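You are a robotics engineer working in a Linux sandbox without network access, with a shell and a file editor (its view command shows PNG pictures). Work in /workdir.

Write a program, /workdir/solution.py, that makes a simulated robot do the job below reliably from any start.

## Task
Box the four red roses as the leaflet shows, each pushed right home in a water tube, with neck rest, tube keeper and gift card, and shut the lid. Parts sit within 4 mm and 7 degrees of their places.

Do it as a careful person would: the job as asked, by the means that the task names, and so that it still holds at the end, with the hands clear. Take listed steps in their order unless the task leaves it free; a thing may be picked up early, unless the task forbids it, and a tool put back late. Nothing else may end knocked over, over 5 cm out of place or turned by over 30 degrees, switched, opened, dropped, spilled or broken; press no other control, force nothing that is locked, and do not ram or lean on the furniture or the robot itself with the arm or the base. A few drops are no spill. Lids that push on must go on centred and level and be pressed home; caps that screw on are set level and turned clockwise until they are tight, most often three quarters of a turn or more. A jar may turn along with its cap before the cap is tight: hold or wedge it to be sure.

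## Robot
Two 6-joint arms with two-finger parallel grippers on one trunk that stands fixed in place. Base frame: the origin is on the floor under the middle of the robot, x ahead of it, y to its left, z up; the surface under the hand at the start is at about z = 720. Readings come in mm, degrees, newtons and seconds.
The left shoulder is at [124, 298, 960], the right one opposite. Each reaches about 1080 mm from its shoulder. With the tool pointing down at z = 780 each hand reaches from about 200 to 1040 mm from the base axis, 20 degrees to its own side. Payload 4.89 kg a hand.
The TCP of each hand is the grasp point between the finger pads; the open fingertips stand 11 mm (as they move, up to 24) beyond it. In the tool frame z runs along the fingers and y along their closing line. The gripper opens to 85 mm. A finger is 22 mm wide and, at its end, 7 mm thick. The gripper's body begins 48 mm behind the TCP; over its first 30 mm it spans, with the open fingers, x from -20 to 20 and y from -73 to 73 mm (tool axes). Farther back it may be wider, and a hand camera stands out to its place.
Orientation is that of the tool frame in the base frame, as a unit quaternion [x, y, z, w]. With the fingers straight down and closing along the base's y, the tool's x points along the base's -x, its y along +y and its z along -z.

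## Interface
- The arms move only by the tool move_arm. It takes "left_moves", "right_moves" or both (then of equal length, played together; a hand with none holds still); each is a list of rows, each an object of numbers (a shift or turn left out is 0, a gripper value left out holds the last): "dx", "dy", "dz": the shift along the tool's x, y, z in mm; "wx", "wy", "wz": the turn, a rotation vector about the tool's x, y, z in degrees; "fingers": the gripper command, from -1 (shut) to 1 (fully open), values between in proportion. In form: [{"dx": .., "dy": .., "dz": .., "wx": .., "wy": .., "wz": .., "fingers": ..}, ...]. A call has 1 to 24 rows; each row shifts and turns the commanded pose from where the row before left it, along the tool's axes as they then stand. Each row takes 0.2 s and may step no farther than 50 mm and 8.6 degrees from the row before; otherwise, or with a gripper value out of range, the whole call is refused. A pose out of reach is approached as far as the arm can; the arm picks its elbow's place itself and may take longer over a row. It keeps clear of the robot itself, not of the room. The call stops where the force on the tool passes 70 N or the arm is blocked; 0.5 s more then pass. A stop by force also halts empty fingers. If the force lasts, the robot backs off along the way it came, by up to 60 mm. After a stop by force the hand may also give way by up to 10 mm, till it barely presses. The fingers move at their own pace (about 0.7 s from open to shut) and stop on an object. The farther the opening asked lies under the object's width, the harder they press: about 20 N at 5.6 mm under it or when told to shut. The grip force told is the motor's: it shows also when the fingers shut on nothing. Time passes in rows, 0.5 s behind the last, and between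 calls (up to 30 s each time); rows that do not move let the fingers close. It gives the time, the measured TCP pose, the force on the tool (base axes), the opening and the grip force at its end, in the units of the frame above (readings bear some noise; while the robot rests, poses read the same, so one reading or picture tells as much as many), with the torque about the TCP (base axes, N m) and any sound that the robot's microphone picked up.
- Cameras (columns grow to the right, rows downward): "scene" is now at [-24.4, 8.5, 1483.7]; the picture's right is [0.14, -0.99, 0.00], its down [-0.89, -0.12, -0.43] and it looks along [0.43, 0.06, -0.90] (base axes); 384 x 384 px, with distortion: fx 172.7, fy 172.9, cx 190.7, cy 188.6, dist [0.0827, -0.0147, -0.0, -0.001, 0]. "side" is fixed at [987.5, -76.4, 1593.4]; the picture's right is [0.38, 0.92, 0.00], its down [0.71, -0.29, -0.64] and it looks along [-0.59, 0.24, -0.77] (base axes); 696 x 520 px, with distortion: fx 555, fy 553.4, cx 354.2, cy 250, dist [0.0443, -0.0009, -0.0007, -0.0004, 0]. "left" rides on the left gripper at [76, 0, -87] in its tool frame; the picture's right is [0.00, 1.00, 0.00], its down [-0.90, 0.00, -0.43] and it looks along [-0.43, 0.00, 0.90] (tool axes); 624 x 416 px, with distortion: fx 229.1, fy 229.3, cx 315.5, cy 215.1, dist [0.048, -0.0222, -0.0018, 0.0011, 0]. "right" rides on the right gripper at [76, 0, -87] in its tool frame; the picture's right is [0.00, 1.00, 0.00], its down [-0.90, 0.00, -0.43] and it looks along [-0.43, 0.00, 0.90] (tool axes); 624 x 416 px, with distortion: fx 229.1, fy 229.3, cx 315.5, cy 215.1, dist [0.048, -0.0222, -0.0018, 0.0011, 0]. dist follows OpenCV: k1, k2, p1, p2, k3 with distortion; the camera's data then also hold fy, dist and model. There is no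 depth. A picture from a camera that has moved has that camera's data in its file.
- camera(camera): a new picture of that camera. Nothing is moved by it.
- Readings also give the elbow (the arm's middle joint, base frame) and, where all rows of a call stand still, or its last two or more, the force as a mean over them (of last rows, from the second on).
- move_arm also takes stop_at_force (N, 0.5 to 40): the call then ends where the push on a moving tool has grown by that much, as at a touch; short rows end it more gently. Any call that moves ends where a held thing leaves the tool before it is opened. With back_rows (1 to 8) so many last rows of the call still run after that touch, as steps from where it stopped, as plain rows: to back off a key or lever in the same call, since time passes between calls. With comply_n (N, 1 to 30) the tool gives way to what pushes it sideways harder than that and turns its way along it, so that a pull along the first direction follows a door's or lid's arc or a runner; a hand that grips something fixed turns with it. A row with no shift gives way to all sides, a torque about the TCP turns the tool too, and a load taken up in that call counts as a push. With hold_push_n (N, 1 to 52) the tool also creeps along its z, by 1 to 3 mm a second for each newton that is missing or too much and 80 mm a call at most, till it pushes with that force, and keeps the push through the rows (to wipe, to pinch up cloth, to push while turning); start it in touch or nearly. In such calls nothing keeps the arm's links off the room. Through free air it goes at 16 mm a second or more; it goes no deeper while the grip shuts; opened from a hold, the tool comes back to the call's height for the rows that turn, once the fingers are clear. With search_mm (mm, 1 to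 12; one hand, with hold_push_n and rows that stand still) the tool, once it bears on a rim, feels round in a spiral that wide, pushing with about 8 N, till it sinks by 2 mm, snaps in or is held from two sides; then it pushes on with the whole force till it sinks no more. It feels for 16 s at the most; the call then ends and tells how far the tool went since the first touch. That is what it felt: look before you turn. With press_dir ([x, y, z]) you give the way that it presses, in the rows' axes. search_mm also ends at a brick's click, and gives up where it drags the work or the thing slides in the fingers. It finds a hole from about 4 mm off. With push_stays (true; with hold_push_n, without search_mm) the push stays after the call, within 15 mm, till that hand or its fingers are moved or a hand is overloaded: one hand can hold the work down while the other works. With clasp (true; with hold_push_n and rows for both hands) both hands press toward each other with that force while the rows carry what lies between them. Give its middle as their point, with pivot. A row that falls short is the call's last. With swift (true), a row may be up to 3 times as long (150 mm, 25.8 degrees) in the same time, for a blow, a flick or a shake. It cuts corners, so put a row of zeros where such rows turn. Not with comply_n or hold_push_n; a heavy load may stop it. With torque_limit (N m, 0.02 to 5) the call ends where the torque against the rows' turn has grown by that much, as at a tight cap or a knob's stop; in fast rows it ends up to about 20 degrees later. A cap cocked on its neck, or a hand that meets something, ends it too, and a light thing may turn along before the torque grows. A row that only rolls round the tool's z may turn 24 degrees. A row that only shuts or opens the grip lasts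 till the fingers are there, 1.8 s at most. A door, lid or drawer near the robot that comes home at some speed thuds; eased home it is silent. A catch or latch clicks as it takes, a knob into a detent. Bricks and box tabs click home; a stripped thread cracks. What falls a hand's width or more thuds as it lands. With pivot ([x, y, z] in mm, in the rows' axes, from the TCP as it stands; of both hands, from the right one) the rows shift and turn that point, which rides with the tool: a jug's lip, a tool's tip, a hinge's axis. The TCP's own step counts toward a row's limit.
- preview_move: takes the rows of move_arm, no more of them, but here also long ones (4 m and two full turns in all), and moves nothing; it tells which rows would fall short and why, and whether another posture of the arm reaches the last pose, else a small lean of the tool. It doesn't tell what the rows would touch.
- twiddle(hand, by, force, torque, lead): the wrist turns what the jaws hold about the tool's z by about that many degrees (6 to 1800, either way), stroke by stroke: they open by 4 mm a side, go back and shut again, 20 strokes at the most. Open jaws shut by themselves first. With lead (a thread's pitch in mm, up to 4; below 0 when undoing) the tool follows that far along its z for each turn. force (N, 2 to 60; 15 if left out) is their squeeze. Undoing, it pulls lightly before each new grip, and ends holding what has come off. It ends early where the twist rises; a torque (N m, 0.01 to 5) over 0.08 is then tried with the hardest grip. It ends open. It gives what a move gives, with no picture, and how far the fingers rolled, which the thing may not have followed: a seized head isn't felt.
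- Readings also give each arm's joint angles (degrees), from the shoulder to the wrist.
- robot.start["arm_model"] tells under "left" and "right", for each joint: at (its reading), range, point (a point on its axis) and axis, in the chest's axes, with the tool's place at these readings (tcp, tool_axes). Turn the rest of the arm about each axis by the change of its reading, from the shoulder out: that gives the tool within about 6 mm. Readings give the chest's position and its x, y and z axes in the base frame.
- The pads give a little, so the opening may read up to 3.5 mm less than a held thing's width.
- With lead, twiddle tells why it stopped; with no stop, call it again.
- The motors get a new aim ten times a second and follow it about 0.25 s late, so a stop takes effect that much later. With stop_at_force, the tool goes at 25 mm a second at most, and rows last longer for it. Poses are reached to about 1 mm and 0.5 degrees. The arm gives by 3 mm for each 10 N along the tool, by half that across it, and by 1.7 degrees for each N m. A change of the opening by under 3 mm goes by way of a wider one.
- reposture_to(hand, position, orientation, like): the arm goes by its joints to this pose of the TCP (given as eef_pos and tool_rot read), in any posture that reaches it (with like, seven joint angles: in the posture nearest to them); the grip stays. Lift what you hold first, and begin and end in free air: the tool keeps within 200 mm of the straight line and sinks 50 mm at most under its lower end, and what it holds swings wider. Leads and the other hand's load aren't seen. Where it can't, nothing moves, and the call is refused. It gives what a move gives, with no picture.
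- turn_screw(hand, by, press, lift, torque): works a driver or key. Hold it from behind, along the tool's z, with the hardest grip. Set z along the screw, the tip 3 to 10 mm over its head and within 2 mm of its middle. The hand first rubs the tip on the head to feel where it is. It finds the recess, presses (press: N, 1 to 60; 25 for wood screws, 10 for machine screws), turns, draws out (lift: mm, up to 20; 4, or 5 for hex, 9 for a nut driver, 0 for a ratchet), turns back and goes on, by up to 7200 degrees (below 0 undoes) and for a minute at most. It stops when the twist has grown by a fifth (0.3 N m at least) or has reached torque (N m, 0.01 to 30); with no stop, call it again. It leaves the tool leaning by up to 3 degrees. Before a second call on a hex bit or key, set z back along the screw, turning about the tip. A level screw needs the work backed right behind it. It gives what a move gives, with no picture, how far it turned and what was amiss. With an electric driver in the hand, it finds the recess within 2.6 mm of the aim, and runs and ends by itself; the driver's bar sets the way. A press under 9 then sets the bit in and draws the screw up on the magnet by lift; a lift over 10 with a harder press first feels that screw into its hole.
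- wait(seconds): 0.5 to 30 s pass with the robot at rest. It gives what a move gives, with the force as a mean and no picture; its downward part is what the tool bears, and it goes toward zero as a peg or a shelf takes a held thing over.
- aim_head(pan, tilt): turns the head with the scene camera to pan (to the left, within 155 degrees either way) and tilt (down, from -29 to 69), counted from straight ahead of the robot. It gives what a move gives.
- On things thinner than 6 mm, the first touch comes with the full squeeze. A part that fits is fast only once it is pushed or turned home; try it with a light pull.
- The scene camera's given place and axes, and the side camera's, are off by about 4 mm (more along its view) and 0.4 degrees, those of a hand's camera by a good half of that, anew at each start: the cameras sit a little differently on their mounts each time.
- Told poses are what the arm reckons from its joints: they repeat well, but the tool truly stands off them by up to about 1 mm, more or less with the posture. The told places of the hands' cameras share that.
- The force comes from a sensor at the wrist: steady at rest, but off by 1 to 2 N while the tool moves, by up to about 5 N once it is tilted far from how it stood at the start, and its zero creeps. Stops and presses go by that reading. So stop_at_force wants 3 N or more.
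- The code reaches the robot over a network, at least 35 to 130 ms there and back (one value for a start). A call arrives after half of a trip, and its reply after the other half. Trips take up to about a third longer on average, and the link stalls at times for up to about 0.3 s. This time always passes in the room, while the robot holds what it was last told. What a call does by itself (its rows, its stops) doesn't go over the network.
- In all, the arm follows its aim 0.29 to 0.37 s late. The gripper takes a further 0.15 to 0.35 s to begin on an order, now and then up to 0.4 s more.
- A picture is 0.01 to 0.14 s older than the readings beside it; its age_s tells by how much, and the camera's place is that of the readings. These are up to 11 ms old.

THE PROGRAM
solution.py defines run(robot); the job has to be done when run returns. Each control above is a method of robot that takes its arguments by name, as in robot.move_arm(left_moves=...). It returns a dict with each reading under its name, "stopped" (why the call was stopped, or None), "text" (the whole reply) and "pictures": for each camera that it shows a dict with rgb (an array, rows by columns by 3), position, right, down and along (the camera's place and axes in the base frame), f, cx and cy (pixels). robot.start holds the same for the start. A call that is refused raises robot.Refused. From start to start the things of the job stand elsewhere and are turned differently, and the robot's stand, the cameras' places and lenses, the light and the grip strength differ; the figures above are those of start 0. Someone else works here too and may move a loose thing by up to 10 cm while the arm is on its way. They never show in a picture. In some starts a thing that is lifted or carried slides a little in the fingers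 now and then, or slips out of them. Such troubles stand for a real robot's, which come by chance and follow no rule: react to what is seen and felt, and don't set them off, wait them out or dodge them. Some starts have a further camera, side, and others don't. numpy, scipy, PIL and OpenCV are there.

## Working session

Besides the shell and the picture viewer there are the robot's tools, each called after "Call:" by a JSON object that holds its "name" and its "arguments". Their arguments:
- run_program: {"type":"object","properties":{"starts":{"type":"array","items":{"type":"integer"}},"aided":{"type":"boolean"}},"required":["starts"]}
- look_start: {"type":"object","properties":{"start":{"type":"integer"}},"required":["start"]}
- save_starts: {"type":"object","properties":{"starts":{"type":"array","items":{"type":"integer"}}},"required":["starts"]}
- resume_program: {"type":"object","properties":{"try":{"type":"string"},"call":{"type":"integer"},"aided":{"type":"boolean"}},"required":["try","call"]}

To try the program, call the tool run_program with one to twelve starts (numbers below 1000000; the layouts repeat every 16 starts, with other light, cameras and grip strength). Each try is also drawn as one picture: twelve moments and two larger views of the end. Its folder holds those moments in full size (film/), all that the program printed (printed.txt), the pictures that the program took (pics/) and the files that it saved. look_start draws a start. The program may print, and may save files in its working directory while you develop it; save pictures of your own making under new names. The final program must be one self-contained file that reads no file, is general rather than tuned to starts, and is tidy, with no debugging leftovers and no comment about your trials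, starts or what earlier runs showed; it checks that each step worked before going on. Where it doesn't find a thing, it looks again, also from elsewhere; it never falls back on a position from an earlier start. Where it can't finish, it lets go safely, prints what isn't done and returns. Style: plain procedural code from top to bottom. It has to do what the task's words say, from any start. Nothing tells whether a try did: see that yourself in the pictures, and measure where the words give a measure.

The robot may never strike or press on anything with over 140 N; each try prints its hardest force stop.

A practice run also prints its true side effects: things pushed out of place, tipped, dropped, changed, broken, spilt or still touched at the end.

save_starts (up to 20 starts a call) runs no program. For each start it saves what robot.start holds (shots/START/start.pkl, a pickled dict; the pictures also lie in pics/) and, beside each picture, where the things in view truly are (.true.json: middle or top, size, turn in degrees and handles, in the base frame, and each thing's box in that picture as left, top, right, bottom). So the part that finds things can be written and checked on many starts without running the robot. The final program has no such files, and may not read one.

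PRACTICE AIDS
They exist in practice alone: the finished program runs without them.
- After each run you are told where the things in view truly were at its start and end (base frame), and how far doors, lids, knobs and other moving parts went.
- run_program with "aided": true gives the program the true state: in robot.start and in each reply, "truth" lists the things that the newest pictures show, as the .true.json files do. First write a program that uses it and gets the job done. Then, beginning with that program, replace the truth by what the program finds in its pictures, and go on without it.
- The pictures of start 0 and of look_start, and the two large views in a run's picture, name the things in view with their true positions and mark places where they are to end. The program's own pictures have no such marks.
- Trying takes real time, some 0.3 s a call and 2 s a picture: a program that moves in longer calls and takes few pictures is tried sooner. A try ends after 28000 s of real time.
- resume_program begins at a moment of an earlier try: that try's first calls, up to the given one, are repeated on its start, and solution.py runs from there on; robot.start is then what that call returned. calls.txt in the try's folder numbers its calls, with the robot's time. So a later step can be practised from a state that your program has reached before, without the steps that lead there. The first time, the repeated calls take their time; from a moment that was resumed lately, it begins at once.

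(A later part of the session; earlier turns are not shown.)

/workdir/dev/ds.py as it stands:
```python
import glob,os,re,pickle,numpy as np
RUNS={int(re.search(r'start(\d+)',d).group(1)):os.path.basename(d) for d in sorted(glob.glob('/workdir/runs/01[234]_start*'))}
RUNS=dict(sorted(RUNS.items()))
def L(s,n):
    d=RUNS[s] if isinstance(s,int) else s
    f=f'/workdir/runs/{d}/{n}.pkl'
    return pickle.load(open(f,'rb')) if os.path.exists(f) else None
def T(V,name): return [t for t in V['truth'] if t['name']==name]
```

```bash
cd /workdir; cat src/a_base.py src/b_box.py
```

```text
"""Boxes four red roses: card, neck rest, roses in water tubes, tube keeper, lid.

Lengths are in mm and angles in degrees. A pose is a pair (position, rotation matrix).
The box's frame has its origin on the table under its middle; u runs towards the
roses' heads, v towards the hinge, z up. The right hand does the work and sees
with its own camera.
"""
import cv2
import numpy as np
from scipy.ndimage import map_coordinates
from scipy.optimize import least_squares
from scipy.spatial import ConvexHull
from scipy.spatial.transform import Rotation

TABLE = 720.0
UP = np.array([0.0, 0.0, 1.0])
DOWN = np.diag([-1.0, 1.0, -1.0])
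CAMERA = np.array([76.0, 0.0, -87.0])
FINGERTIP = 24.0

BOX_OUTER = (183.0, 84.0)
BOX_INNER = (180.0, 80.9)
BOX_FLOOR, BOX_RIM = 4.2, 64.0
LANES = (51.0, 17.0, -17.0, -51.0)
LONG, SHORT = 334.0, 264.0
ROSE_LENGTHS = (SHORT, LONG, SHORT, LONG)
HEAD_INSET, HEAD_RADIUS, STEM_RADIUS = 26.0, 23.0, 2.95
TUBE_MOUTH, TUBE_END = 64.5, -12.5

state = {}


# ---------------------------------------------------------------- geometry

def turn(vector):
    return Rotation.from_rotvec(vector, degrees=True).as_matrix()


def rx(angle):
    return turn([angle, 0, 0])


def ry(angle):
    return turn([0, angle, 0])


def rz(angle):
    return turn([0, 0, angle])


def unit(vector):
    return vector / np.linalg.norm(vector, axis=-1, keepdims=True)


def distance(first, second):
    return np.linalg.norm(np.subtract(first, second), axis=-1)


def heading(vector):
    return np.degrees(np.arctan2(vector[1], vector[0]))


def angle_between(first, second):
    return np.degrees(Rotation.from_matrix(first.T @ second).magnitude())


def on_table(x, y, yaw):
    return np.array([x, y, TABLE]), rz(yaw)


def to_world(pose, points):
    return np.asarray(points, float) @ pose[1].T + pose[0]


def to_local(pose, points):
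    return (np.asarray(points, float) - pose[0]) @ pose[1]


def compose(frame, pose):
    return to_world(frame, pose[0]), frame[1] @ pose[1]


def inverse(pose):
    return -pose[0] @ pose[1], pose[1].T


def moved(pose, change, axes=np.eye(3)):
    """The pose shifted, and turned about its origin, by a six-vector along the given axes."""
    return pose[0] + axes @ change[:3], turn(axes @ change[3:]) @ pose[1]


# ---------------------------------------------------------------- pictures

def tool_pose(reply, hand):
    return (np.array(reply[hand + '_eef_pos'], float),
            Rotation.from_quat(reply[hand + '_tool_rot']).as_matrix())


def make_view(picture, reply, hand):
    """A hand camera's picture in linear light, with the hand's pose and opening."""
    tool = tool_pose(reply, hand)
    if hand not in state['mount']:
        axes = Rotation.from_matrix(np.c_[picture['right'], picture['down'], picture['along']]).as_matrix()
        state['mount'][hand] = compose(inverse(tool), (picture['position'], axes))
    light = cv2.GaussianBlur((picture['rgb'].astype(np.float32) / 255) ** 2.2, (0, 0), 0.6)
    state['white'].setdefault(hand, np.full(3, np.percentile(light, 98)))
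    return {'hand': hand, 'tool': tool, 'gap': reply[hand + '_finger_gap'], 'light': light,
            'focal': np.array([picture['f'], picture.get('fy', picture['f'])]),
            'centre': np.array([picture['cx'], picture['cy']]),
            'dist': np.array(picture.get('dist', np.zeros(5)), float)}


def camera_of(view):
    return compose(view['tool'], state['mount'][view['hand']])


def project(view, points):
    """Pixels of points; those behind the camera or far aside land outside the picture."""
    q = to_local(camera_of(view), points)
    depth = np.maximum(q[..., 2], np.hypot(q[..., 0], q[..., 1]) / 1.85 + 1e-6)
    x, y = q[..., 0] / depth, q[..., 1] / depth
    k1, k2, p1, p2, k3 = view['dist']
    r = x * x + y * y
    scale = np.where(depth > q[..., 2], 9, 1 + r * (k1 + r * (k2 + r * k3)))
    return np.stack([x * scale + 2 * p1 * x * y + p2 * (r + 2 * x * x),
                     y * scale + 2 * p2 * x * y + p1 * (r + 2 * y * y)], -1) * view['focal'] + view['centre']


def at_height(view, pixels, z):
    """Where the rays through pixels come down to the height z."""
    (fx, fy), (cx, cy) = view['focal'], view['centre']
    flat = cv2.undistortPoints(np.asarray(pixels, float).reshape(-1, 1, 2),
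                               np.array([[fx, 0, cx], [0, fy, cy], [0, 0, 1]]), view['dist'])[:, 0]
    eye, axes = camera_of(view)
    way = np.c_[flat, np.ones(len(flat))] @ axes.T
    return eye + way * ((z - eye[2]) / np.minimum(way[:, 2], -1e-3))[:, None]


def sample(image, pixels, order=1):
    return map_coordinates(image, [pixels[..., 1], pixels[..., 0]], order=order, mode='nearest')


def in_sight(view, points):
    """Whether points lie in the picture and not behind the hand's own fingers."""
    pixels = project(view, points)
    seen = ((pixels > 4) & (pixels < np.subtract(view['light'].shape[1::-1], 5))).all(-1)
    eye = state['mount'][view['hand']][0]
    way = to_local(view['tool'], points) - eye
    half = view['gap'] / 2
    tip = FINGERTIP + 1 - 12 * (view['gap'] / 85) ** 2
    for x in (11, 0, -11):
        share = (x - eye[0]) / np.minimum(way[..., 0], -1e-3)
        y, z = np.abs(eye[1] + share * way[..., 1]), eye[2] + share * way[..., 2]
        finger = (z < tip) & (y > half - 2) & (y < half + 17 + 1.6 * np.maximum(0, tip - 24 - z))
        seen &= ~((share < 1) & (finger | (z < -48)))
    return seen


def cue(view, name):
    """A picture that is high where the named colour or quality shows."""
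    light = view['light'] / state['white'][view['hand']]
    if name == 'bright':
        return light.mean(2)
    if name == 'warm':
        return 4 * (light[..., 0] - light[..., 2])
    if name not in view:
        red, green, blue = np.log(light + 0.006).transpose(2, 0, 1)
        rg, gb = red - green, green - blue
        view[name] = np.clip({
            'red': lambda: (rg - 0.5) / 1.2,
            'yellow': lambda: np.minimum((gb - rg) / 0.75, (rg + 0.1) / 0.25),
            'stem': lambda: np.minimum((gb - 0.26) / 0.7, (0.25 - rg) / 0.5),
            'tube': lambda: (0.05 - rg - 0.4 * gb) / 0.5,
            'white': lambda: np.minimum(1.15 - (np.abs(rg) + np.abs(gb)) / 0.4, (np.exp(green) - 0.08) / 0.25),
        }[name](), 0, 1)
    return view[name]


def steepest(profiles, steps):
    """Where each profile rises most over 2 px, by how much, and whether that is short of its ends."""
    rise = profiles[:, 8:] - profiles[:, :-8]
    best = np.clip(rise.argmax(1), 1, rise.shape[1] - 2)
    before, peak, after = (rise[np.arange(len(rise)), best + k] for k in (-1, 0, 1))
    between = np.clip(0.125 * (before - after) / np.minimum(before - 2 * peak + after, -1e-9), -0.25, 0.25)
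    return steps[best + 4] + between, peak, best == rise.argmax(1)


def find_edges(view, name, points, along, outward, reach):
    """Looks across model edges for the named cue's edge: a rise of light, or the end of a colour.

    Returns which points found one, the pixels found and the edges' normals in the picture."""
    pixels = project(view, points)
    normal = unit((project(view, points + along) - pixels)[:, ::-1] * [-1, 1] + 1e-9)
    normal *= np.sign(((project(view, points + outward) - pixels) * normal).sum(1))[:, None]
    steps = np.arange(-reach - 1, reach + 1.01, 0.25)
    profiles = sample(cue(view, name), pixels[:, None] + normal[:, None] * steps[:, None], order=3)
    if name in ('bright', 'warm'):
        offset, rise, inner = steepest(profiles, steps)
        return inner & (rise > 0.04), pixels + normal * offset[:, None], normal
    offset, rise, inner = steepest(-profiles, steps)
    pixels = pixels + normal * offset[:, None]
    # A colour spreads towards the darker side, so the edge itself is then taken from the light.
    steps = np.arange(-3.25, 3.26, 0.25)
    across = pixels[:, None] + normal[:, None] * steps[:, None]
    light = np.stack([sample(view['light'][..., k], across, order=3) for k in range(3)], -1)
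    offset, _, sharp = steepest((light * (light[:, -3:-2] - light[:, 2:3])).sum(-1), steps)
    return inner & (rise > 0.2), pixels + normal * (offset * sharp)[:, None], normal


def fit_edges(edges_of, pose_of, slack, reaches):
    """Finds the change, within about its slack, that lays model edges on those in the pictures.

    edges_of(pose) lists (view, cue name, held, points, along, outward): edges in the frame of
    the pose or, if held, of the tool. Returns the pose and the share of the edges in sight that agree."""
    slack = np.array(slack, float)
    free = slack > 0
    change = np.zeros(len(slack))
    for reach in reaches:
        pose, matches, expected = pose_of(change), [], 0
        for view, name, held, points, along, outward in edges_of(pose):
            frame = view['tool'] if held else pose
            world = to_world(frame, points)
            seen = np.full(len(points), True) if held else in_sight(view, world)
            found, pixels, normal = find_edges(view, name, world, along @ frame[1].T, outward @ frame[1].T, reach)
            found &= seen
            expected += seen.sum()
            matches.append((view, held, points[found], pixels[found], normal[found]))

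        def misses(values):
            change[free] = values
            trial = pose_of(change)
            across = [((project(view, to_world(view['tool'] if held else trial, points)) - pixels) * normal).sum(1)
                      for view, held, points, pixels, normal in matches]
            return np.concatenate(across)

        def costs(values):
            miss, scale = misses(values), reach / 5
            return np.r_[np.sign(miss) * scale * np.sqrt(np.log1p((miss / scale) ** 2)), values / slack[free]]

        rest = misses(least_squares(costs, change[free], x_scale=slack[free], xtol=1e-3, ftol=1e-4).x)
    return pose_of(change), (np.abs(rest) < 1.5).sum() / max(expected, 20)


# ---------------------------------------------------------------- seeing the box

def through_opening(eye, points):
    """Whether points inside the box are in sight over its rim (all in the box's frame)."""
    share = (BOX_RIM - points[..., 2]) / (eye[..., 2] - points[..., 2])
    crossing = points + (eye - points) * share[..., None]
    return (np.abs(crossing[..., :2]) < np.subtract(BOX_INNER, 1)).all(-1)


def joined(edges):
    return [np.concatenate([np.broadcast_to(edge[k], np.shape(edge[0])) for edge in edges]) for k in range(3)]


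def box_edges(view, box):
    """The dark walls' edges against the light floor, and the rim's against the warm table."""
    eye = to_local(box, camera_of(view)[0])
    floors, rims = [], []
    for axis, side in ((0, 1), (0, -1), (1, 1), (1, -1)):
        out, along = side * np.eye(3)[axis], np.eye(3)[1 - axis]
        run = np.arange(-BOX_INNER[1 - axis] + 4, BOX_INNER[1 - axis] - 3, 4.0)[:, None] * along
        floor = run + out * BOX_INNER[axis] + UP * BOX_FLOOR
        bare = (floor[:, 0] > 24) | ((np.abs(floor[:, 0] + 42) < 44) & (floor[:, 1] > 0))
        floors.append((floor[bare & through_opening(eye, floor)], along, -out))
        rim = run + out * BOX_OUTER[axis] + UP * BOX_RIM
        rims.append((rim[np.full(len(rim), eye @ out < BOX_OUTER[axis] - 1 and out[1] < 1)], along, out))
    return [(view, 'bright', False, *joined(floors)), (view, 'warm', False, *joined(rims))]


def pad_edges(view):
    """The outline of the finger pads, at an opening of about 20 mm."""
    edges = []
    for side in (1, -1):
        corner = np.array([-9.8, side * (view['gap'] / 2 - 0.1), 21.9])
        edges += [(corner + np.linspace((2, 0, 0), (18, 0, 0), 7), (1, 0, 0), (0, -side, 1)),
                  (corner + np.linspace((0, 0, -3), (0, 0, -18), 7), (0, 0, 1), (-1, -side, 0)),
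                  (corner + np.linspace((19.6, side * 1.5, 0), (19.6, side * 5, 0), 12), (0, 1, 0), (0, 0, 1))]
    return [(view, 'bright', True, *joined(edges))]


def fit_box(views, box, slack=10.0, reaches=(7, 4, 2.5)):
    return fit_edges(lambda pose: [edges for view in views for edges in box_edges(view, pose)],
                     lambda change: moved(box, change), [slack, slack, 0, 0, 0, slack / 2], reaches)


def fit_mount(views, box):
    """Finds how the camera sits on its hand, along with the box, from views with the hand turned apart."""
    hand = views[0]['hand']
    mount = state['mount'][hand]

    def pose_of(change):
        state['mount'][hand] = moved(mount, change[6:])
        return moved(box, change[:6])

    return fit_edges(lambda pose: [edges for view in views for edges in box_edges(view, pose) + pad_edges(view)],
                     pose_of, [20, 20, 0, 0, 0, 10, 8, 8, 8, 1, 1, 1], (14, 9, 5, 3, 2))


def search_box(view, xs, ys, yaws):
    """The pose among those given where a light floor within dark walls best explains the picture."""
    level = np.log(np.clip(cv2.GaussianBlur(cue(view, 'bright'), (0, 0), 1.5), 0.03, 0.5))
    us, vs = np.arange(-160, 170, 25.0), np.arange(-60, 61, 30.0)
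    walls = [(u, side * BOX_INNER[1], z) for u in us for side in (1, -1) for z in (15, 55)]
    walls += [(side * BOX_INNER[0], v, z) for v in vs for side in (1, -1) for z in (15, 35, 55)]
    floor = [(u, v, BOX_FLOOR) for u in np.r_[us, 170] for v in (-72, -34, 0, 34, 72)]
    points = np.array(walls + floor)
    dark = np.arange(len(points)) < len(walls)
    shifts = np.array([(x, y, 0) for x in xs for y in ys], float)
    best = (-np.inf, None)
    for yaw in yaws:
        box = on_table(0, 0, yaw)
        world = to_world(box, points) + shifts[:, None]
        eyes = to_local(box, camera_of(view)[0] - shifts)[:, None]
        seen = in_sight(view, world) & (dark | through_opening(eyes, points))
        value = sample(level, project(view, world), order=0)
        light, shade = (((value * kind).sum(1) + 15 * doubt) / (kind.sum(1) + 15)
                        for kind, doubt in ((seen & ~dark, -3.5), (seen & dark, -0.7)))
        score = light - shade
        if score.max() > best[0]:
            best = (score.max(), on_table(*shifts[score.argmax(), :2], yaw))
    return best[1]


def balance_white(view, box):
    """Takes the box's light floor as white."""
    pixels = project(view, to_world(box, [(u, v, BOX_FLOOR) for u in range(30, 150, 10) for v in range(-40, 50, 10)]))
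    state['white'][view['hand']] = np.median([sample(view['light'][..., k], pixels) for k in range(3)], 1)
```

```bash
cd /workdir; cat src/c_parts.py; cat dev/lib.py
```

```text
# ---------------------------------------------------------------- seeing the parts

def make_shape(colour, pieces):
    """A shape of one colour from convex pieces: points on its edges, with the two faces at each."""
    points, along, faces, hulls = [], [], [], []
    for corners in pieces:
        hull = ConvexHull(corners)
        hulls.append(hull.equations)
        for face, others in enumerate(hull.neighbors):
            for k, other in enumerate(others):
                normals = hull.equations[[face, other], :3]
                if other > face and normals[0] @ normals[1] < 0.9999:
                    a, b = hull.points[np.delete(hull.simplices[face], k)]
                    count = int(max(distance(a, b) / 3, min(distance(a, b), 4), 1))
                    points += [a + (b - a) * (n + 0.5) / count for n in range(count)]
                    along += [unit(b - a)] * count
                    faces += [normals] * count
    return {'colour': colour, 'points': np.array(points), 'along': np.array(along), 'faces': np.array(faces),
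            'hulls': hulls}


def slab(outline, thickness):
    return [(x, y, z) for x, z in outline for y in (-thickness / 2, thickness / 2)]


def bar(left, right, bottom, top, thickness=6.0):
    return slab([(x, z) for x in (left, right) for z in (bottom, top)], thickness)


def rod(*rings):
    """A round piece along x, from rings (x, radius)."""
    return [(x, r * np.cos(a), r * np.sin(a)) for x, r in rings for a in np.arange(20) * np.pi / 10]


def teeth():
    """The stretches between the lanes, each with whether a lane bounds it on the left and right."""
    ends = [-80.0, *sorted(LANES), 80.0]
    return [(a, b, a > -80, b < 80) for a, b in zip(ends, ends[1:])]


CARD = {'name': 'gift card', 'length': 80.0, 'thickness': 2.0, 'height': 54.0, 'lean': 9.0,
        **make_shape('white', [bar(-40, 40, -27, 27, 2.0)])}
NECK_REST = {'name': 'neck rest', 'length': 160.0, 'thickness': 6.0, 'height': 38.0, 'lean': 0.0, 'slot': 11.8,
             **make_shape('yellow', [bar(-80, 80, -19, 4.5)] + [
                 slab([corner for z, inset in ((3, 3.6), (9, 3.6), (19, 10))
                       for corner in ((a + inset * left, z), (b - inset * right, z))], 6.0)
                 for a, b, left, right in teeth()])}
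KEEPER = {'name': 'tube keeper', 'length': 160.0, 'thickness': 6.0, 'height': 54.0, 'lean': 0.0, 'slot': -145.0,
          **make_shape('red', [bar(-80, 80, 9.5, 27)] + [
              bar(a + 9 * left, b - 9 * right, -27, 11) for a, b, left, right in teeth()])}
# A rose's frame has its origin at the cut end and x towards the head; a tube's is that of the rose it holds.
STEM = make_shape('stem', [rod((0, STEM_RADIUS), (215, STEM_RADIUS))])
TUBE = make_shape('tube', [rod((TUBE_MOUTH - 13, 10.5), (TUBE_MOUTH, 10.5)),
                           rod((TUBE_END, 2), (TUBE_END + 2.5, 6), (TUBE_END + 8, 8.2), (TUBE_MOUTH - 12, 8.2))])


def outline_edges(view, shape, pose, keep):
    """The shape's silhouette in a view; keep(points) picks the stretches to use."""
    points, faces = shape['points'], shape['faces']
    eye = to_local(pose, camera_of(view)[0])
    sight = unit(points - eye)
    facing = np.einsum('ij,ikj->ik', sight, faces) < 0
    use = (facing[:, 0] != facing[:, 1]) & (True if keep is None else keep(points))
    points, along, sight = points[use], shape['along'][use], sight[use]
    outward = unit(np.cross(along, sight))
    outward *= np.sign((outward * faces[use].sum(1)).sum(1))[:, None]
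    way = points + outward * 0.004 * distance(points, eye)[:, None] - eye
    clear = np.full(len(points), True)
    for planes in shape['hulls']:
        rate = way @ planes[:, :3].T
        crossing = -(planes[:, :3] @ eye + planes[:, 3]) / (rate + 1e-12)
        clear &= np.where(rate < 0, crossing, -np.inf).max(1) > np.where(rate > 0, crossing, np.inf).min(1)
    return view, shape['colour'], False, points[clear], along[clear], outward[clear]


def fit_shape(views, shape, pose, slack, reaches=(8, 5, 3), axes=np.eye(3), keep=None):
    return fit_edges(lambda trial: [outline_edges(view, shape, trial, keep) for view in views],
                     lambda change: moved(pose, change, axes), slack, reaches)


def patches(view, colour, z, least, inside=False):
    """Patches of a colour on the work table, laid out at the height z, as (points, area), largest first."""
    count, labels = cv2.connectedComponents((cue(view, colour) > 0.5).astype(np.uint8))
    found = []
    for label in np.flatnonzero(np.bincount(labels.ravel())[1:] > 12) + 1:
        points = at_height(view, np.argwhere(labels == label)[:, ::-1], z)
        middle = points.mean(0)
        u, v, _ = to_local(state['box'], middle)
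        area = cv2.contourArea(cv2.convexHull(points[:, :2].astype(np.float32)))
        in_box = abs(u) < BOX_OUTER[0] and abs(v) < BOX_OUTER[1]
        if middle[0] > 140 and abs(u) < 520 and v < 170 and least < area < 30000 and (inside or not in_box):
            found.append((points, area))
    return sorted(found, key=lambda patch: -patch[1])


def long_axis(points):
    """Heading of a patch's long side, pointing to the robot's right."""
    way = np.linalg.eigh(np.cov(points[:, :2].T))[1][:, 1]
    return heading(way * -np.sign(way[1]))


def above_holder(part):
    """Picks the edges of a standing part that its holder leaves bare."""
    return lambda points: (points[:, 2] > 16 - part['height'] / 2) | (np.abs(points[:, 0]) > part['length'] * 0.4)


def find_standing(view, part):
    """A flat part that stands in its holder, as (pose, agreement)."""
    z = TABLE + 6 + part['height'] / 2
    best = (None, 0.0)
    for points, _ in patches(view, part['colour'], z + 4, part['length'] * 4)[:5]:
        for yaw in long_axis(points) + np.array([0, -12, 12]):
            guess = (np.r_[points[:, :2].mean(0), z], rz(yaw) @ rx(part['lean']))
            fit = fit_shape([view], part, guess, [20, 20, 0, 0, 0, 20], (10, 6, 4, 2.5), keep=above_holder(part))
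            best = max(best, fit, key=lambda result: result[1])
            if best[1] > 0.8:
                return best
    return best


def bare_stem(points):
    return (points[:, 0] < 96) | ((points[:, 0] > 165) & (points[:, 0] < 212))


def lying_rose(tip, yaw, length):
    return np.r_[tip[:2], TABLE + 3], rz(yaw) @ ry(-np.degrees(20 / (length - HEAD_INSET)))


def find_roses(view):
    """Roses that lie on the table, each as {'pose', 'length'}: red heads with a stem that leads away."""
    green = cv2.dilate(np.maximum(cue(view, 'stem'), cue(view, 'tube')), np.ones((2, 2)))
    ways = np.array([rz(yaw)[:, 0] for yaw in np.arange(-180, 180, 0.5)])
    reach = np.arange(40, 330, 4.0)
    roses = []
    for points, area in patches(view, 'red', TABLE + HEAD_RADIUS, 700):
        count = max(1, round(area / 2400))
        flat = points[:, :2].astype(np.float32)
        for head in cv2.kmeans(flat, count, None, (cv2.TERM_CRITERIA_MAX_ITER, 20, 0), 3, cv2.KMEANS_PP_CENTERS)[2]:
            asides = np.arange(-8, 9, 2.0)[:, None, None] * np.cross(UP, ways)
            lines = (np.r_[head, TABLE + HEAD_RADIUS] + asides[:, :, None] - ways[:, None] * reach[:, None]
                     - UP * np.minimum(reach / 13.5, 20)[:, None])
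            value = sample(green, project(view, lines), order=0)
            score = value[..., reach < 235].mean(-1)
            best = np.unravel_index(score.argmax(), score.shape)
            if score[best] < 0.4 or not in_sight(view, lines[best][reach == 280]):
                continue
            beyond = value[best][(reach > 265) & (reach < 300)].mean()
            length = LONG if beyond > 0.25 else SHORT
            tip = lines[best][0] - ways[best[1]] * (length - HEAD_INSET - reach[0])
            pose, agreement = fit_shape([view], STEM, lying_rose(tip, heading(ways[best[1]]), length),
                                        [10, 10, 0, 0, 0, 3], (6, 4, 2.5), keep=bare_stem)
            if agreement > 0.4 and all(distance(pose[0], rose['pose'][0]) > 15 for rose in roses):
                roses.append({'pose': pose, 'length': length})
    return roses


def standing_tube(mouth):
    return np.asarray(mouth, float) - UP * TUBE_MOUTH, ry(-90)


def tube_top(points):
    return points[:, 0] > TUBE_MOUTH - 40


def find_tubes(views):
    """Poses of the upright tubes that the first view shows, fitted to all views."""
    view, tubes = views[0], []
    eye = camera_of(view)[0]
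    for points, _ in patches(view, 'tube', TABLE + 83, 200):
        away = unit(points.mean(0) - eye)[:2] @ (points - eye)[:, :2].T
        for mouth in (points[away > away.max() - 21].mean(0), points.mean(0)):
            pose, _ = fit_shape([view], TUBE, standing_tube(mouth), [10, 10, 0, 0, 0, 0], (6, 4), keep=tube_top)
            pose, agreement = fit_shape(views, TUBE, pose, [10, 10, 10, 0, 0, 0], (6, 4, 2.5), keep=tube_top)
            if agreement > 0.5 and all(distance(pose[0], other[0]) > 15 for other in tubes):
                tubes.append(pose)
                break
    return tubes
import sys,glob,time
from ds import *
_src=''.join(open(f).read() for f in sorted(glob.glob('/workdir/src/[a-z]_*.py')))
exec(compile(_src,'/workdir/src/all.py','exec'),globals());open('/workdir/src/all.py','w').write(_src)
np.set_printoptions(precision=2,suppress=True,linewidth=170)
def VW(s,n):
    V=L(s,n)
    if V is None:return None
    v=make_view(V['pic'],V['r'],V['h']);v['truth']=V['truth'];v['rgb']=V['pic']['rgb'];v['name']=f'{s} {n}';return v
def R1(x): return " ".join("%.1f"%a for a in np.ravel(x))
def save(n,im): cv2.imwrite('/workdir/pics/'+n+'.png',im)
def canvas(v,sc=2,img=None):
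    im=np.clip(255*(v['rgb'][:,:,::-1]/255*1.3)**0.8,0,255).astype(np.uint8) if img is None else np.repeat(np.clip(img*255,0,255).astype(np.uint8)[...,None],3,2)
    return cv2.resize(im,None,fx=sc,fy=sc,interpolation=cv2.INTER_CUBIC)
def dots(im,px,col=(0,255,0),sc=2,r=1):
    for p in np.reshape(px,(-1,2)):
        if np.abs(p).max()<3000: cv2.circle(im,tuple(np.round(((p+.5)*sc-.5)*16).astype(int).tolist()),int(r*16),col,-1,cv2.LINE_AA,4)
    return im
def grid(ims,cols,out='a',labels=None,flip=True):
    ims=[np.ascontiguousarray(i[::-1,::-1] if flip else i) for i in ims]
    for i,l in zip(ims,labels or []): cv2.putText(i,str(l),(3,14),0,.5,(0,255,255),1)
    while len(ims)%cols:ims.append(ims[0]*0)
    save(out,np.vstack([np.hstack(ims[i:i+cols]) for i in range(0,len(ims),cols)]))
def setup(s):
    c=pickle.load(open('/workdir/dev/cal.pkl','rb'))[s]
    state['mount']['right']=c['mount'];state['white']['right']=c['white'];state['box']=c['box'];return c['box']
state.update(mount={},white={})
def tpose(t): return np.array(t['centre']),rz(t['yaw'])
def err(pose,t):
    d=pose[0]-t['centre'];return np.r_[d@rz(t['yaw']),(heading(pose[1][:,0])-t['yaw']+90)%180-90]
S15=[0,1,3,4,5,7,8,9,10,13,14,22]
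def show(v,shape,pose,keep=None,sc=2,im=None):
    im=canvas(v,sc) if im is None else im;e=outline_edges(v,shape,pose,keep);W=to_world(pose,e[3]);f,px,_=find_edges(v,e[1],W,e[4]@pose[1].T,e[5]@pose[1].T,4);f&=in_sight(v,W)
    dots(im,project(v,W),(255,0,255),sc,.8);dots(im,px[f],(255,255,0),sc,.8);return im
def ortho(v,pose,xr,yr,sc=5,ax=(0,2),off=0,gain=1.3):
    xs=np.arange(xr[0],xr[1],1/sc);ys=np.arange(yr[1],yr[0],-1/sc);P=np.full((len(ys),len(xs),3),float(off));P[...,ax[0]]=xs[None];P[...,ax[1]]=ys[:,None]
    uv=project(v,to_world(pose,P)).astype(np.float32);im=cv2.remap(np.clip(255*(v['rgb'][:,:,::-1]/255*gain)**0.8,0,255).astype(np.uint8),uv[...,0],uv[...,1],cv2.INTER_CUBIC);ov=im.copy()
    for x in range(int(np.ceil(xr[0]/10))*10,int(xr[1]),10): X=int((x-xr[0])*sc);cv2.line(ov,(X,0),(X,9999),(255,200,0),1);cv2.putText(im,str(x),(X-10,12),0,0.4,(0,255,255),1)
    for y in range(int(np.ceil(yr[0]/10))*10,int(yr[1]),10): Y=int((yr[1]-y)*sc);cv2.line(ov,(0,Y),(9999,Y),(255,200,0),1);cv2.putText(im,str(y),(0,Y+4),0,0.4,(0,255,255),1)
    return cv2.addWeighted(im,.7,ov,.3,0)
```

```bash
cd /workdir; cat dev/base.py dev/t2.py dev/t3.py
```

```text
import numpy as np, cv2, pickle
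from scipy.spatial.transform import Rotation as Rot
DOWN = np.array([[-1.,0,0],[0,1,0],[0,0,-1]])
CAM = np.array([76.,0,-87])
S = {}
def rot(axis, deg):
    return Rot.from_rotvec(np.radians(deg)*np.array(axis,float)).as_matrix()
def RZ(d): return rot([0,0,1],d)
def RY(d): return rot([0,1,0],d)
def RX(d): return rot([1,0,0],d)
def pose(h):
    r=S['r']
    return np.array(r[h+'_eef_pos'],float), Rot.from_quat(r[h+'_tool_rot']).as_matrix()
def rows_to(p0,R0,p1,R1,step=45,turn=8,n=None):
    rv=Rot.from_matrix(R0.T@R1).as_rotvec(degrees=True)
    if n is None: n=max(1,int(np.ceil(max(np.linalg.norm(p1-p0)/step,np.linalg.norm(rv)/turn))))
    out=[];R=R0
    for i in range(n):
        d=R.T@(p1-p0)/n
        out.append(dict(dx=d[0],dy=d[1],dz=d[2],wx=rv[0]/n,wy=rv[1]/n,wz=rv[2]/n))
        R=R@Rot.from_rotvec(rv/n,degrees=True).as_matrix()
    return [{k:float(v) for k,v in r.items()} for r in out]
def go(h,p,R=None,step=45,fingers=None,**kw):
    p0,R0=pose(h)
    R=R0 if R is None else R
    p=np.array(p,float)
    rows=rows_to(p0,R0,p,R,step)
    if fingers is not None: rows[0]['fingers']=fingers
    for i in range(0,len(rows),24):
        S['r']=S['robot'].move_arm(**{h+'_moves':rows[i:i+24]},**kw)
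        if S['r']['stopped']: break
    q,Q=pose(h)
    print(h,'go',np.round(p,1),'err',np.round(q-p,1),round(np.degrees(Rot.from_matrix(Q.T@R).magnitude()),2),S['r']['stopped'],S['r'][h+'_force'],S['r'][h+'_joint angles'],S['r']['clock'])
    return S['r']
def grip(h,gap):
    S['r']=S['robot'].move_arm(**{h+'_moves':[{'fingers':float(np.clip(gap/42.5-1,-1,1))}]})
    print(h,'grip',gap,S['r'][h+'_finger_gap'],S['r'][h+'_grasp_force'],S['r'][h+'_force'])
def snap(cam,name=None):
    r=S['robot'].camera(camera=cam)
    p=r['pictures'][cam]
    if name:
        pickle.dump(dict(pic=p,truth=r.get('truth'),r={k:v for k,v in S['r'].items() if k not in('pictures',)}),open(name+'.pkl','wb'))
    return p
def look(h,c,R,name):
    go(h,np.array(c)-R@CAM,R)
    return snap(h,name)
def show(h,tag=''):
    r=S['r'];p,R=pose(h)
    print(tag,np.round(p,1),r[h+'_force'],r.get(h+'_mean force'),r[h+'_moment'],r[h+'_finger_gap'],r[h+'_grasp_force'],r['stopped'],[l for l in r['text'].split('\n') if 'sound' in l or 'hear' in l])
def fine(h,p,R,n=3):
    for i in range(n):
        q,Q=pose(h)
        e=np.linalg.norm(q-p),np.degrees(Rot.from_matrix(Q.T@R).magnitude())
        print('  fine',np.round(q-p,2),round(e[1],2))
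        if e[0]<0.3 and e[1]<0.2:break
        S['r']=S['robot'].move_arm(**{h+'_moves':rows_to(q,Q,np.array(p),R)+[{}]})
def wait(t=0.5):
    S['r']=S['robot'].wait(seconds=t)
def step(h,d,n=1,**kw):
    p,R=pose(h)
    S['r']=S['robot'].move_arm(**{h+'_moves':rows_to(p,R,p+np.array(d),R,n=n)},**kw)
def truth(cam,*names):
    r=S['robot'].camera(camera=cam)
    for t in r['truth']:
        if any(n in t['name'] for n in names): print('   T',t['name'],t['centre'],t.get('yaw'),t.get('tilt'),t.get('now'))
def aim(c,target,roll=0):
    """tool pose with camera at c looking at target"""
    a=np.array(target,float)-c;a/=np.linalg.norm(a)
    y=np.cross([0,0,1.],a);y/=np.linalg.norm(y)
    if roll:y=rot(a,roll)@y
    x=np.cross(y,a)
    return np.c_[x,y,a]@RY(25.47)
OUT=open('out.txt','w')
def print(*a):OUT.write(' '.join(str(x) for x in a)+'\n');OUT.flush()
class Lost(Exception):pass
LOG=[];W={};HELD={}
class Wrap:
    def __init__(s,robot): s.robot=robot
    def __getattr__(s,n):
        f=getattr(s.robot,n)
        def g(**kw):
            r=f(**kw)
            if n!='preview_move': note(n,r)
            return r
        return g
def note(n,r):
    if 'right_eef_pos' in r: S['r']=r
    p,R=pose('right');T=r.get('truth') or []
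    LOG.append((n,S['r']['clock'],S.get('tag'),p,R,S['r']['right_finger_gap'],T,r['text'] if r.get('stopped') else ''))
    for l in r['text'].split('\n'):
        if 'heard' in l: print('  ',S.get('tag'),l)
    if r.get('stopped') and 'as much as was asked' not in r['stopped']: print('  STOP',S.get('tag'),np.round(p),r['stopped'][:100])
    if HELD:
        c=[t for t in T if t['name']==HELD['name']]
        if c:
            t=min(c,key=lambda t:np.linalg.norm(R.T@(t['centre']-p)-HELD['q']));q=R.T@(t['centre']-p)
            if np.linalg.norm(q-HELD['q'])>2.5:
                print('  SLID',S['tag'],S['r']['clock'],np.round(HELD['q'],1),'->',np.round(q,1),t['centre'],t['yaw'],t['tilt'],'gap',S['r']['right_finger_gap']);HELD['q']=q
                if np.linalg.norm(q)>200 or S['r']['right_finger_gap']<0.5:HELD.clear()
def hold(name,near):
    p,R=pose('right');T=see('right',S['tag']+'_grip').get(name,[])
    if not T:print('  held not seen');return
    t=min(T,key=lambda t:np.linalg.norm(np.subtract(t['centre'],near)))
    HELD.update(name=name,q=R.T@(t['centre']-p));print('  hold',S['tag'],np.round(HELD['q'],1),t['yaw'],t['tilt'],S['r']['right_finger_gap'],S['r']['right_grasp_force'])
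def grip(h,gap):
    if gap>0:HELD.clear()
    S['robot'].move_arm(**{h+'_moves':[{'fingers':float(np.clip(gap/42.5-1,-1,1))}]})
def path(h,poses,step=45,turn=8,fingers=None,**kw):
    p0,R0=pose(h);rows=[]
    for p,R in poses:
        p=np.array(p,float);rows+=rows_to(p0,R0,p,R,step,turn);p0,R0=p,R
    if fingers is not None: rows[0]['fingers']=fingers/42.5-1
    for i in range(0,len(rows),24):
        r=S['robot'].move_arm(**{h+'_moves':rows[i:i+24]},**kw)
        if r['stopped'] or 'out of reach' in r['text']: break
    if r['stopped'] and 'left the tool' in r['stopped']: raise Lost
    q,Q=pose(h);e=np.linalg.norm(q-p0)
    if (r['stopped'] and not kw.pop('quiet',0) and e>12) or (not r['stopped'] and e>3): print('  !!',S.get('tag'),np.round(p0),'err',np.round(q-p0,1),'F' if r['stopped'] else '',r[h+'_force'],[l[60:200] for l in r['text'].split('\n') if 'short' in l])
def reach(h,poses):
    p0,R0=pose(h);rows=[]
    for p,R in poses:
        p=np.array(p,float);rows+=rows_to(p0,R0,p,R,n=1);p0,R0=p,R
    r=S['robot'].preview_move(**{h+'_moves':rows});S['why']=r['text']
    return 'every row is in reach' in r
def nudge(h,p,R,tol=0.5):
    for i in range(4):
        q,Q=pose(h)
        if np.linalg.norm((q-p)[:2])<tol and abs(q[2]-p[2])<1 and Rot.from_matrix(Q.T@R).magnitude()<0.008:break
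        S['robot'].move_arm(**{h+'_moves':rows_to(q,Q,np.array(p),R)+[{}]})
K={}
def see(cam,name=None):
    r=S['robot'].camera(camera=cam)
    if name: pickle.dump(dict(pic=r['pictures'][cam],truth=r['truth'],h=cam,r={k:v for k,v in S['r'].items() if k not in('pictures','truth')}),open(name+'.pkl','wb'))
    new={}
    for t in r['truth']: new.setdefault(t['name'],[]).append(t)
    for k,v in new.items():
        if len(v)==1 and 'red rose' not in k and 'water' not in k and 'reel' not in k:
            if k in K and np.linalg.norm(np.subtract(K[k][0]['centre'],v[0]['centre']))>3 and k!=HELD.get('name') and 'lid' not in k and 'pull' not in S['tag']: print('  changed',S.get('tag'),k,K[k][0]['centre'],v[0]['centre'],v[0].get('yaw'),v[0].get('tilt'))
            K[k]=v
    return new
def box():
    b=K['long rose box'][0];return np.r_[b['centre'][:2],720.],RZ(b['yaw'])
def up(z):
    p,Q=pose('right');return (np.r_[p[:2],max(p[2],z)],Q)
def placed(name):
    t=K[name][0];o,B=box();print('PLACED',name,np.round(B.T@(t['centre']-o),1),t['yaw'],t['tilt'])
def pull_block(by):
    S['tag']='pull';t=K['tube keeper'][0];R=RZ(t['yaw']+180)@DOWN;g=np.r_[t['centre'][:2],780+24-16]
    path('right',[up(870),(np.r_[g[:2],870],R),(g+[0,0,30],R)],fingers=18);path('right',[(g,R)],step=10,stop_at_force=6);grip('right',0)
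    path('right',[(g+[by,0,0],R)],step=4,stop_at_force=10);grip('right',18);path('right',[(g+[by,0,60],R)]);see('right','pulled')
def pull_holder(by):
    S['tag']='pullh';t=K['card holder'][0];C=RZ(t['yaw']+90);R=C@RY(10)@DOWN;g=np.r_[t['centre'][:2],743]+C@[19,0,0]
    path('right',[up(870),(np.r_[g[0]+15,g[1],870],R)],fingers=74);path('right',[(g-50*R[:,2],R)]);see('right','holder_pre');path('right',[(g,R)],step=10,stop_at_force=5);grip('right',0)
    print('holder gap',S['r']['right_finger_gap'])
    path('right',[(g+[by,0,0],R)],step=4,stop_at_force=10);grip('right',74);path('right',[(g+[by,0,0]-70*R[:,2],R)]);see('right','pulledh')
def plate(name,u,H):
    if name=='neck rest' and K[name][0]['centre'][0]<204:pull_block(208-K[name][0]['centre'][0])
    S['tag']=tag=name[:4];t=K[name][0]
    path('right',[up(900),(np.r_[max(pose('right')[0][0],330),pose('right')[0][1],900],RZ(10)@DOWN)])
    for k in range(3):
        R=RZ(t['yaw']+180)@DOWN
        top=np.r_[t['centre'][:2],t['foot_top_z'][1]]
        path('right',[up(900),(np.r_[top[0]+10,top[1],900],R),(np.r_[top[0]+10,top[1],835],R)],fingers=20)
        t0=t;see('right',tag+'_pre');t=K[name][0]
        if np.linalg.norm(np.subtract(t0['centre'],t['centre']))<2:break
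    for gap,depth in ((18,16),(14,13),(11,10),(10,9)):
        grip('right',gap);g=top+[0,0,24-depth]
        if reach('right',[(g+[0,0,35],R),(g,R)]):break
    print(tag,'gap',gap,'depth',depth)
    path('right',[(g+[0,0,30],R)]);nudge('right',g+[0,0,30],R)
    path('right',[(g,R)],step=10,stop_at_force=6);nudge('right',g,R)
    grip('right',0);hold(name,top)
    path('right',[(g+[0,0,25],R)],step=8)
    o,B=box();Rb=B@RZ(90)@DOWN
    c=o+B@[u,0,3+H+24-depth]
    path('right',[(np.r_[g[0]+10,g[1],880],R)]);see('right',tag+'_up')
    path('right',[(np.r_[c[:2]+[-20,0],880],RZ(45)@Rb),(c+[0,0,72],Rb)])
    see('right',tag+'_over');o,B=box();Rb=B@RZ(90)@DOWN
    c=o+B@[u,0,3+H+24-depth]
    Ry=RZ(14)@Rb
    path('right',[(c+[0,0,70],Ry)]);nudge('right',c+[0,0,70],Ry)
    path('right',[(c+[0,0,53],Ry)],step=4,stop_at_force=4)
    path('right',[(c+[0,0,53],Rb)],turn=4,stop_at_force=6);nudge('right',c+[0,0,53],Rb);see('right',tag+'_sq')
    path('right',[(c+[0,0,-5],Rb)],step=5,stop_at_force=8);print(tag,'seat %.1f'%(pose('right')[0][2]-c[2]));see('right',tag+'_seat')
    grip('right',20)
    path('right',[(c+[0,0,110],Rb)],step=25);see('right',tag+'_done');placed(name)
def card():
    if K['gift card'][0]['centre'][0]<200:pull_holder(205-K['gift card'][0]['centre'][0])
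    S['tag']='card';name='gift card';t=K[name][0]
    for k in range(3):
        C=RZ(t['yaw']);R=C@RZ(180)@DOWN
        foot=np.array(t['centre'])+C@RX(t['tilt'])@[0,0,-27]
        path('right',[up(900),(np.r_[foot[0]+5,foot[1],900],R),(np.r_[foot[0]+5,foot[1],845],R)],fingers=24)
        t0=t;see('right','card_pre');t=K[name][0]
        if np.linalg.norm(np.subtract(t0['centre'],t['centre']))<2:break
    for gap,off,back in ((24,0,2),(18,0,3),(16,20,3),(16,-20,3),(14,25,3),(14,-25,3),(12,25,4),(12,-25,4)):
        grip('right',gap);g=foot+C@[off,-back,54+24-9]
        if reach('right',[(g+[0,0,35],R),(g,R)]):break
    print('card gap',gap,'off',off)
    path('right',[(g+[0,0,20],R)]);nudge('right',g+[0,0,20],R)
    path('right',[(g,R)],step=10,stop_at_force=6);nudge('right',g,R)
    grip('right',0);hold(name,foot)
    path('right',[(g+[0,0,25],R)],step=8)
    path('right',[(np.r_[g[0]+10,g[1],880],R)]);see('right','card_up')
    for k in range(2):
        o,B=box();Rb=B@RZ(180)@DOWN
        c=o+B@[-42.5+off,-78.3,65+24]
        path('right',[up(870),(np.r_[c[:2],870],Rb),(c+[0,0,52],Rb)])
        nudge('right',c+[0,0,52],Rb);see('right','card_over')
        if np.linalg.norm(box()[0]-o)<2:break
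    path('right',[(c+[0,0,18],Rb)],step=5,stop_at_force=4);nudge('right',c+[0,0,18],Rb);see('right','card_low')
    path('right',[(c,Rb)],step=4,stop_at_force=4);see('right','card_in')
    grip('right',12)
    path('right',[(c+[0,0,60],Rb)],step=25);see('right','card_done');placed(name)
G=np.array([0,0,21.])
def near(n,name,c):
    v=n.get(name,[])
    return min(v,key=lambda x:np.linalg.norm(np.subtract(x['centre'],c))) if v else None
def rose(i,t,tube,lane):
    name=t['name'];L=t['size'][2];S['tag']=tag='r%d'%i
    for k in range(4):
        o,B=box()
        sl=20/(L-26);az0=t['yaw'] if k and moved else S.pop('az0',0);moved=False
        d=RZ(az0)[:,0]
        tip=np.r_[t['centre'][:2],723]-(L/2-1)*d
        ax=d*np.cos(sl)+[0,0,np.sin(sl)]
        g=tip+86*ax
        side=(B.T@(g-o))[0]-183
        roll=max(0,57-side)*0.9
        R=RZ(az0)@RX(roll)@RY(30)@DOWN
        path('right',[up(900),(np.r_[g[0]+40,g[1],900],R),(g-R@G-60*R[:,2],R)],fingers=16)
        n=see('right',tag+'_pre%d'%k);t1=near(n,name,t['centre'])
        if np.linalg.norm(np.subtract(t1['centre'],t['centre']))>2: print('  ROSE MOVED',t['centre'],t1['centre'],t1['yaw']);t=t1;moved=True;continue
        path('right',[(g-R@G-8*R[:,2],R)],step=15,stop_at_force=6);nudge('right',g-R@G-8*R[:,2],R)
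        path('right',[(g-R@G+4*R[:,2],R)],step=2,stop_at_force=3.5)
        p=pose('right')[0]+[0,0,.5];nudge('right',p,R)
        grip('right',0)
        if roll<3:break
        s=B@[62-side,0,0];path('right',[(p+[0,0,2],R),(p+s+[0,0,2],R),(p+s,R)],step=8);grip('right',16)
        path('right',[(p+s-60*R[:,2],R)],step=15);t=near(see('right',tag+'_shift'),name,t['centre']);print('  shifted',side,t['centre'],t['yaw'],t['tilt'])
        e=np.subtract(t['centre'][:2],(g+s)[:2]);S['az0']=np.degrees(np.arctan2(e[1],e[0]))
    hold(name,t['centre'])
    p,Q=pose('right');tipT=Q.T@(tip-p);tipT[1]=0;axT=Q.T@ax;axT[1]=0;axT/=np.linalg.norm(axT)
    A=np.c_[axT,[0,1,0],np.cross(axT,[0,1,0])]
    def P(at,az,el,roll=0):
        Rr=RZ(az)@RY(-el)@RX(roll)@A.T
        return np.array(at)-Rr@(tipT+86*axT),Rr
    path('right',[(p+[0,0,30],R)],step=10)
    path('right',[P(np.r_[g[:2],900],az0,4)]);see('right',tag+'_up')
    m=np.r_[tube['centre'][:2],tube['foot_top_z'][1]]
    H=np.r_[max(o[0]-40,390),o[1]-20,950]
    path('right',[P(np.r_[max(g[0],330),g[1],950],0,40),P(H,0,50)])
    for k in range(2):
        for az in (30,45,60,75,90):
            way=[P(H+[0,60,0],az,80),P(m+[0,0,130],az,90),P(m+[0,0,100],az,90)]
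            if reach('right',way+[P(m+[0,0,10],az,90)]):break
        else: print('  NO AZ',S['why'])
        print(tag,'az',az,m)
        path('right',way[:2]);see('right',tag+'_high')
        path('right',way[2:]);nudge('right',*way[2])
        n=see('right',tag+'_over');t1=near(n,'water tube',tube['centre'])
        if np.linalg.norm(np.subtract(t1['centre'],tube['centre']))<3:break
        print('  TUBE MOVED',tube['centre'],t1['centre']);tube=t1;m=np.r_[tube['centre'][:2],tube['foot_top_z'][1]];path('right',[up(950)])
    path('right',[P(m+[0,0,86-58],az,90)],step=5,stop_at_force=4)
    if S['r']['stopped']:
        see('right',tag+'_stuck');print('  STUCK',tag,round(pose('right')[0][2]-P(m+[0,0,86],az,90)[0][2],1))
    path('right',[P(m+[0,0,86-75],az,90)],step=2,stop_at_force=10);print(tag,'home %.1f'%(pose('right')[0][2]-P(m+[0,0,86],az,90)[0][2]))
    see('right',tag+'_home')
    path('right',[P(m+[0,0,86-20],az,90)],step=10);path('right',[P(m+[0,0,130],az,90)],step=20)
    see('right',tag+'_lift')
    path('right',[P(H+[0,60,0],az,80),P(H,0,50)])
    for k in range(2):
        o,B=box();yb=np.degrees(np.arctan2(B[1,0],B[0,0]))
        roll={51:20,17:0,-17:0,-51:-12}[lane]
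        c=o+B@[-164.5+86,lane,30.5]
        path('right',[P(np.r_[o[0]-10,c[1],920],yb,35),P(c+[0,0,100],yb,0,roll),P(c+[0,0,50],yb,0,roll)])
        nudge('right',*P(c+[0,0,50],yb,0,roll));see('right',tag+'_box')
        if np.linalg.norm(box()[0]-o)<2:break
    path('right',[P(c+[0,0,-4],yb,0,roll)],step=4,stop_at_force=3.5);print(tag,'laid %.1f'%(pose('right')[0][2]-P(c,yb,0,roll)[0][2]))
    see('right',tag+'_laid')
    grip('right',13)
    p,Q=pose('right')
    path('right',[(p-30*Q[:,2],Q),(p-30*Q[:,2]+[-10,0,70],Q)],step=15)
    n=see('right',tag+'_done');o,B=box()
    for k in (name,'water tube'):
        for x in n.get(k,[]):
            q=B.T@(x['centre']-o)
            if abs(q[1]-lane)<15 and abs(q[0])<180: print('PLACED',k,np.round(q,1),x['yaw'],x['tilt'])
    return True
def lid():
    S['tag']='lid';o,B=box()
    def P(th,gap):
        psi=min(100,max(th,58))
        E=np.array([0,84-185*np.cos(np.radians(th)),64+185*np.sin(np.radians(th))])
        w=np.array([0,-np.cos(np.radians(psi)),np.sin(np.radians(psi))]);n=np.array([0,np.sin(np.radians(psi)),np.cos(np.radians(psi))])
        z=-w;y=-n;R=B@np.c_[np.cross(y,z),y,z]
        return o+B@(E+n*gap/2+w*(24-11)),R
    def now(): return [t['now'] for t in S['r']['truth'] if 'now' in t]
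    p,R=P(111,14);p0,Q=pose('right')
    path('right',[(np.r_[p0[:2],1050],Q),(np.r_[o[:2],1060],R),(p-70*R[:,2],R),(p-40*R[:,2],R)],fingers=30);see('right','lid_pre')
    path('right',[(p,R)],step=8,stop_at_force=4);see('right','lid_on')
    grip('right',14);out=[]
    for th in (100,90,75):
        path('right',[P(th,14)],step=10,stop_at_force=6);out.append((th,now()))
    path('right',[P(65,36)],step=10,fingers=36)
    for th in (55,45,35,25,15,8,3,0,-3):
        path('right',[P(th,36)],step=8 if th>10 else 1.5,stop_at_force=6);out.append((th,now()))
        if th in(45,8):see('right','lid_%d'%th)
    p,R=pose('right')
    path('right',[(p+B@[0,-12,0],R),(p+B@[0,-12,90],R)],step=10);see('right','lid_end');print('LID',now())
def job():
    S['tag']='start'
    for h in('left','right'):
        p,R=pose(h);path(h,[(np.r_[p[:2],1100],DOWN)],fingers=85)
    path('left',[([500,330,1350],DOWN),([350,245,1440],DOWN)]);see('left','sv_l')
    path('right',[([450,-60,1130],RY(8)@DOWN)])
    n=see('right','sv_c');K.update(n)
    o,B=box()
    for k,(c,yaw) in enumerate([([0,-40,260],0),([-90,-10,220],-90),([90,-10,220],90)]):
        R=RZ(yaw)@DOWN;path('right',[(o+B@c-R@CAM,R)]);wait();see('right','cal%d'%k)
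    roses=sorted(K['long red rose']+K['short red rose'],key=lambda t:t['centre'][1]);tubes=sorted(K['water tube'],key=lambda t:t['centre'][0])
    m=np.mean([t['centre'] for t in tubes],0);R=RZ(90)@DOWN
    path('right',[(np.r_[m[0],m[1]-10,1020]-R@CAM,R)]);wait();see('right','rack')
    def again(f,name,*a):
        for k in range(2):
            try: return f(*a)
            except Lost:
                tag=S['tag'];HELD.clear();wait();see('right',tag+'_lost%d'%k);p=pose('right')[0]
                path('right',[up(950),([max(p[0],380),p[1],1000],DOWN)],fingers=85);n=see('right',tag+'_lostv%d'%k)
                print('  LOST',[(t['centre'],t['yaw'],t['tilt']) for t in n.get(name,[])])
                t=near(n,name,a[1]['centre'] if f is rose else p)
                if f is rose:
                    if t is None or t['centre'][2]>736:return
                    a[1].update(t)
                elif t is None or t['tilt']>12:return
    again(card,'gift card')
    again(plate,'neck rest','neck rest',11.8,38)
    for i,lane in enumerate([51,17,-17,-51]):
        again(rose,roses[i]['name'],i,roses[i],tubes[i],lane)
    again(plate,'tube keeper','tube keeper',-145,54)
    o,B=box();R=DOWN;path('right',[(o+B@[0,-40,260]-R@CAM,R)],fingers=85);see('right','full')
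    lid()
def run(robot):
    S['robot']=Wrap(robot);S['r']=robot.start
    try: job()
    finally: pickle.dump(LOG,open('log.pkl','wb'))
def job():
    S['tag']='start'
    for h in('left','right'):
        p,R=pose(h);path(h,[(np.r_[p[:2],1100],DOWN)],fingers=85)
    path('left',[([500,330,1350],DOWN),([350,245,1440],DOWN)])
    path('right',[([450,-60,1130],RY(8)@DOWN)])
    n=see('right','sv_c');K.update(n)
    o,B=box()
    def view(name,c,R,gap):
        path('right',[(c-R@CAM,R)],fingers=gap);wait();see('right',name)
    view('calC',o+B@[60,-30,250],DOWN,40)
    view('calA',o+B@[-40,0,215],RZ(-90)@DOWN,60)
    view('calD',o+B@[110,-70,215],RZ(0)@DOWN,20)
    view('calB',o+B@[160,0,215],RZ(90)@DOWN,20)
    view('front',o+B@[0,-20,340],RY(30)@DOWN,85)
    view('roses',o+B@[280,-60,380],RY(10)@DOWN,85)
    view('rack',o+B@[-230,-50,330],RY(15)@DOWN,85)
```

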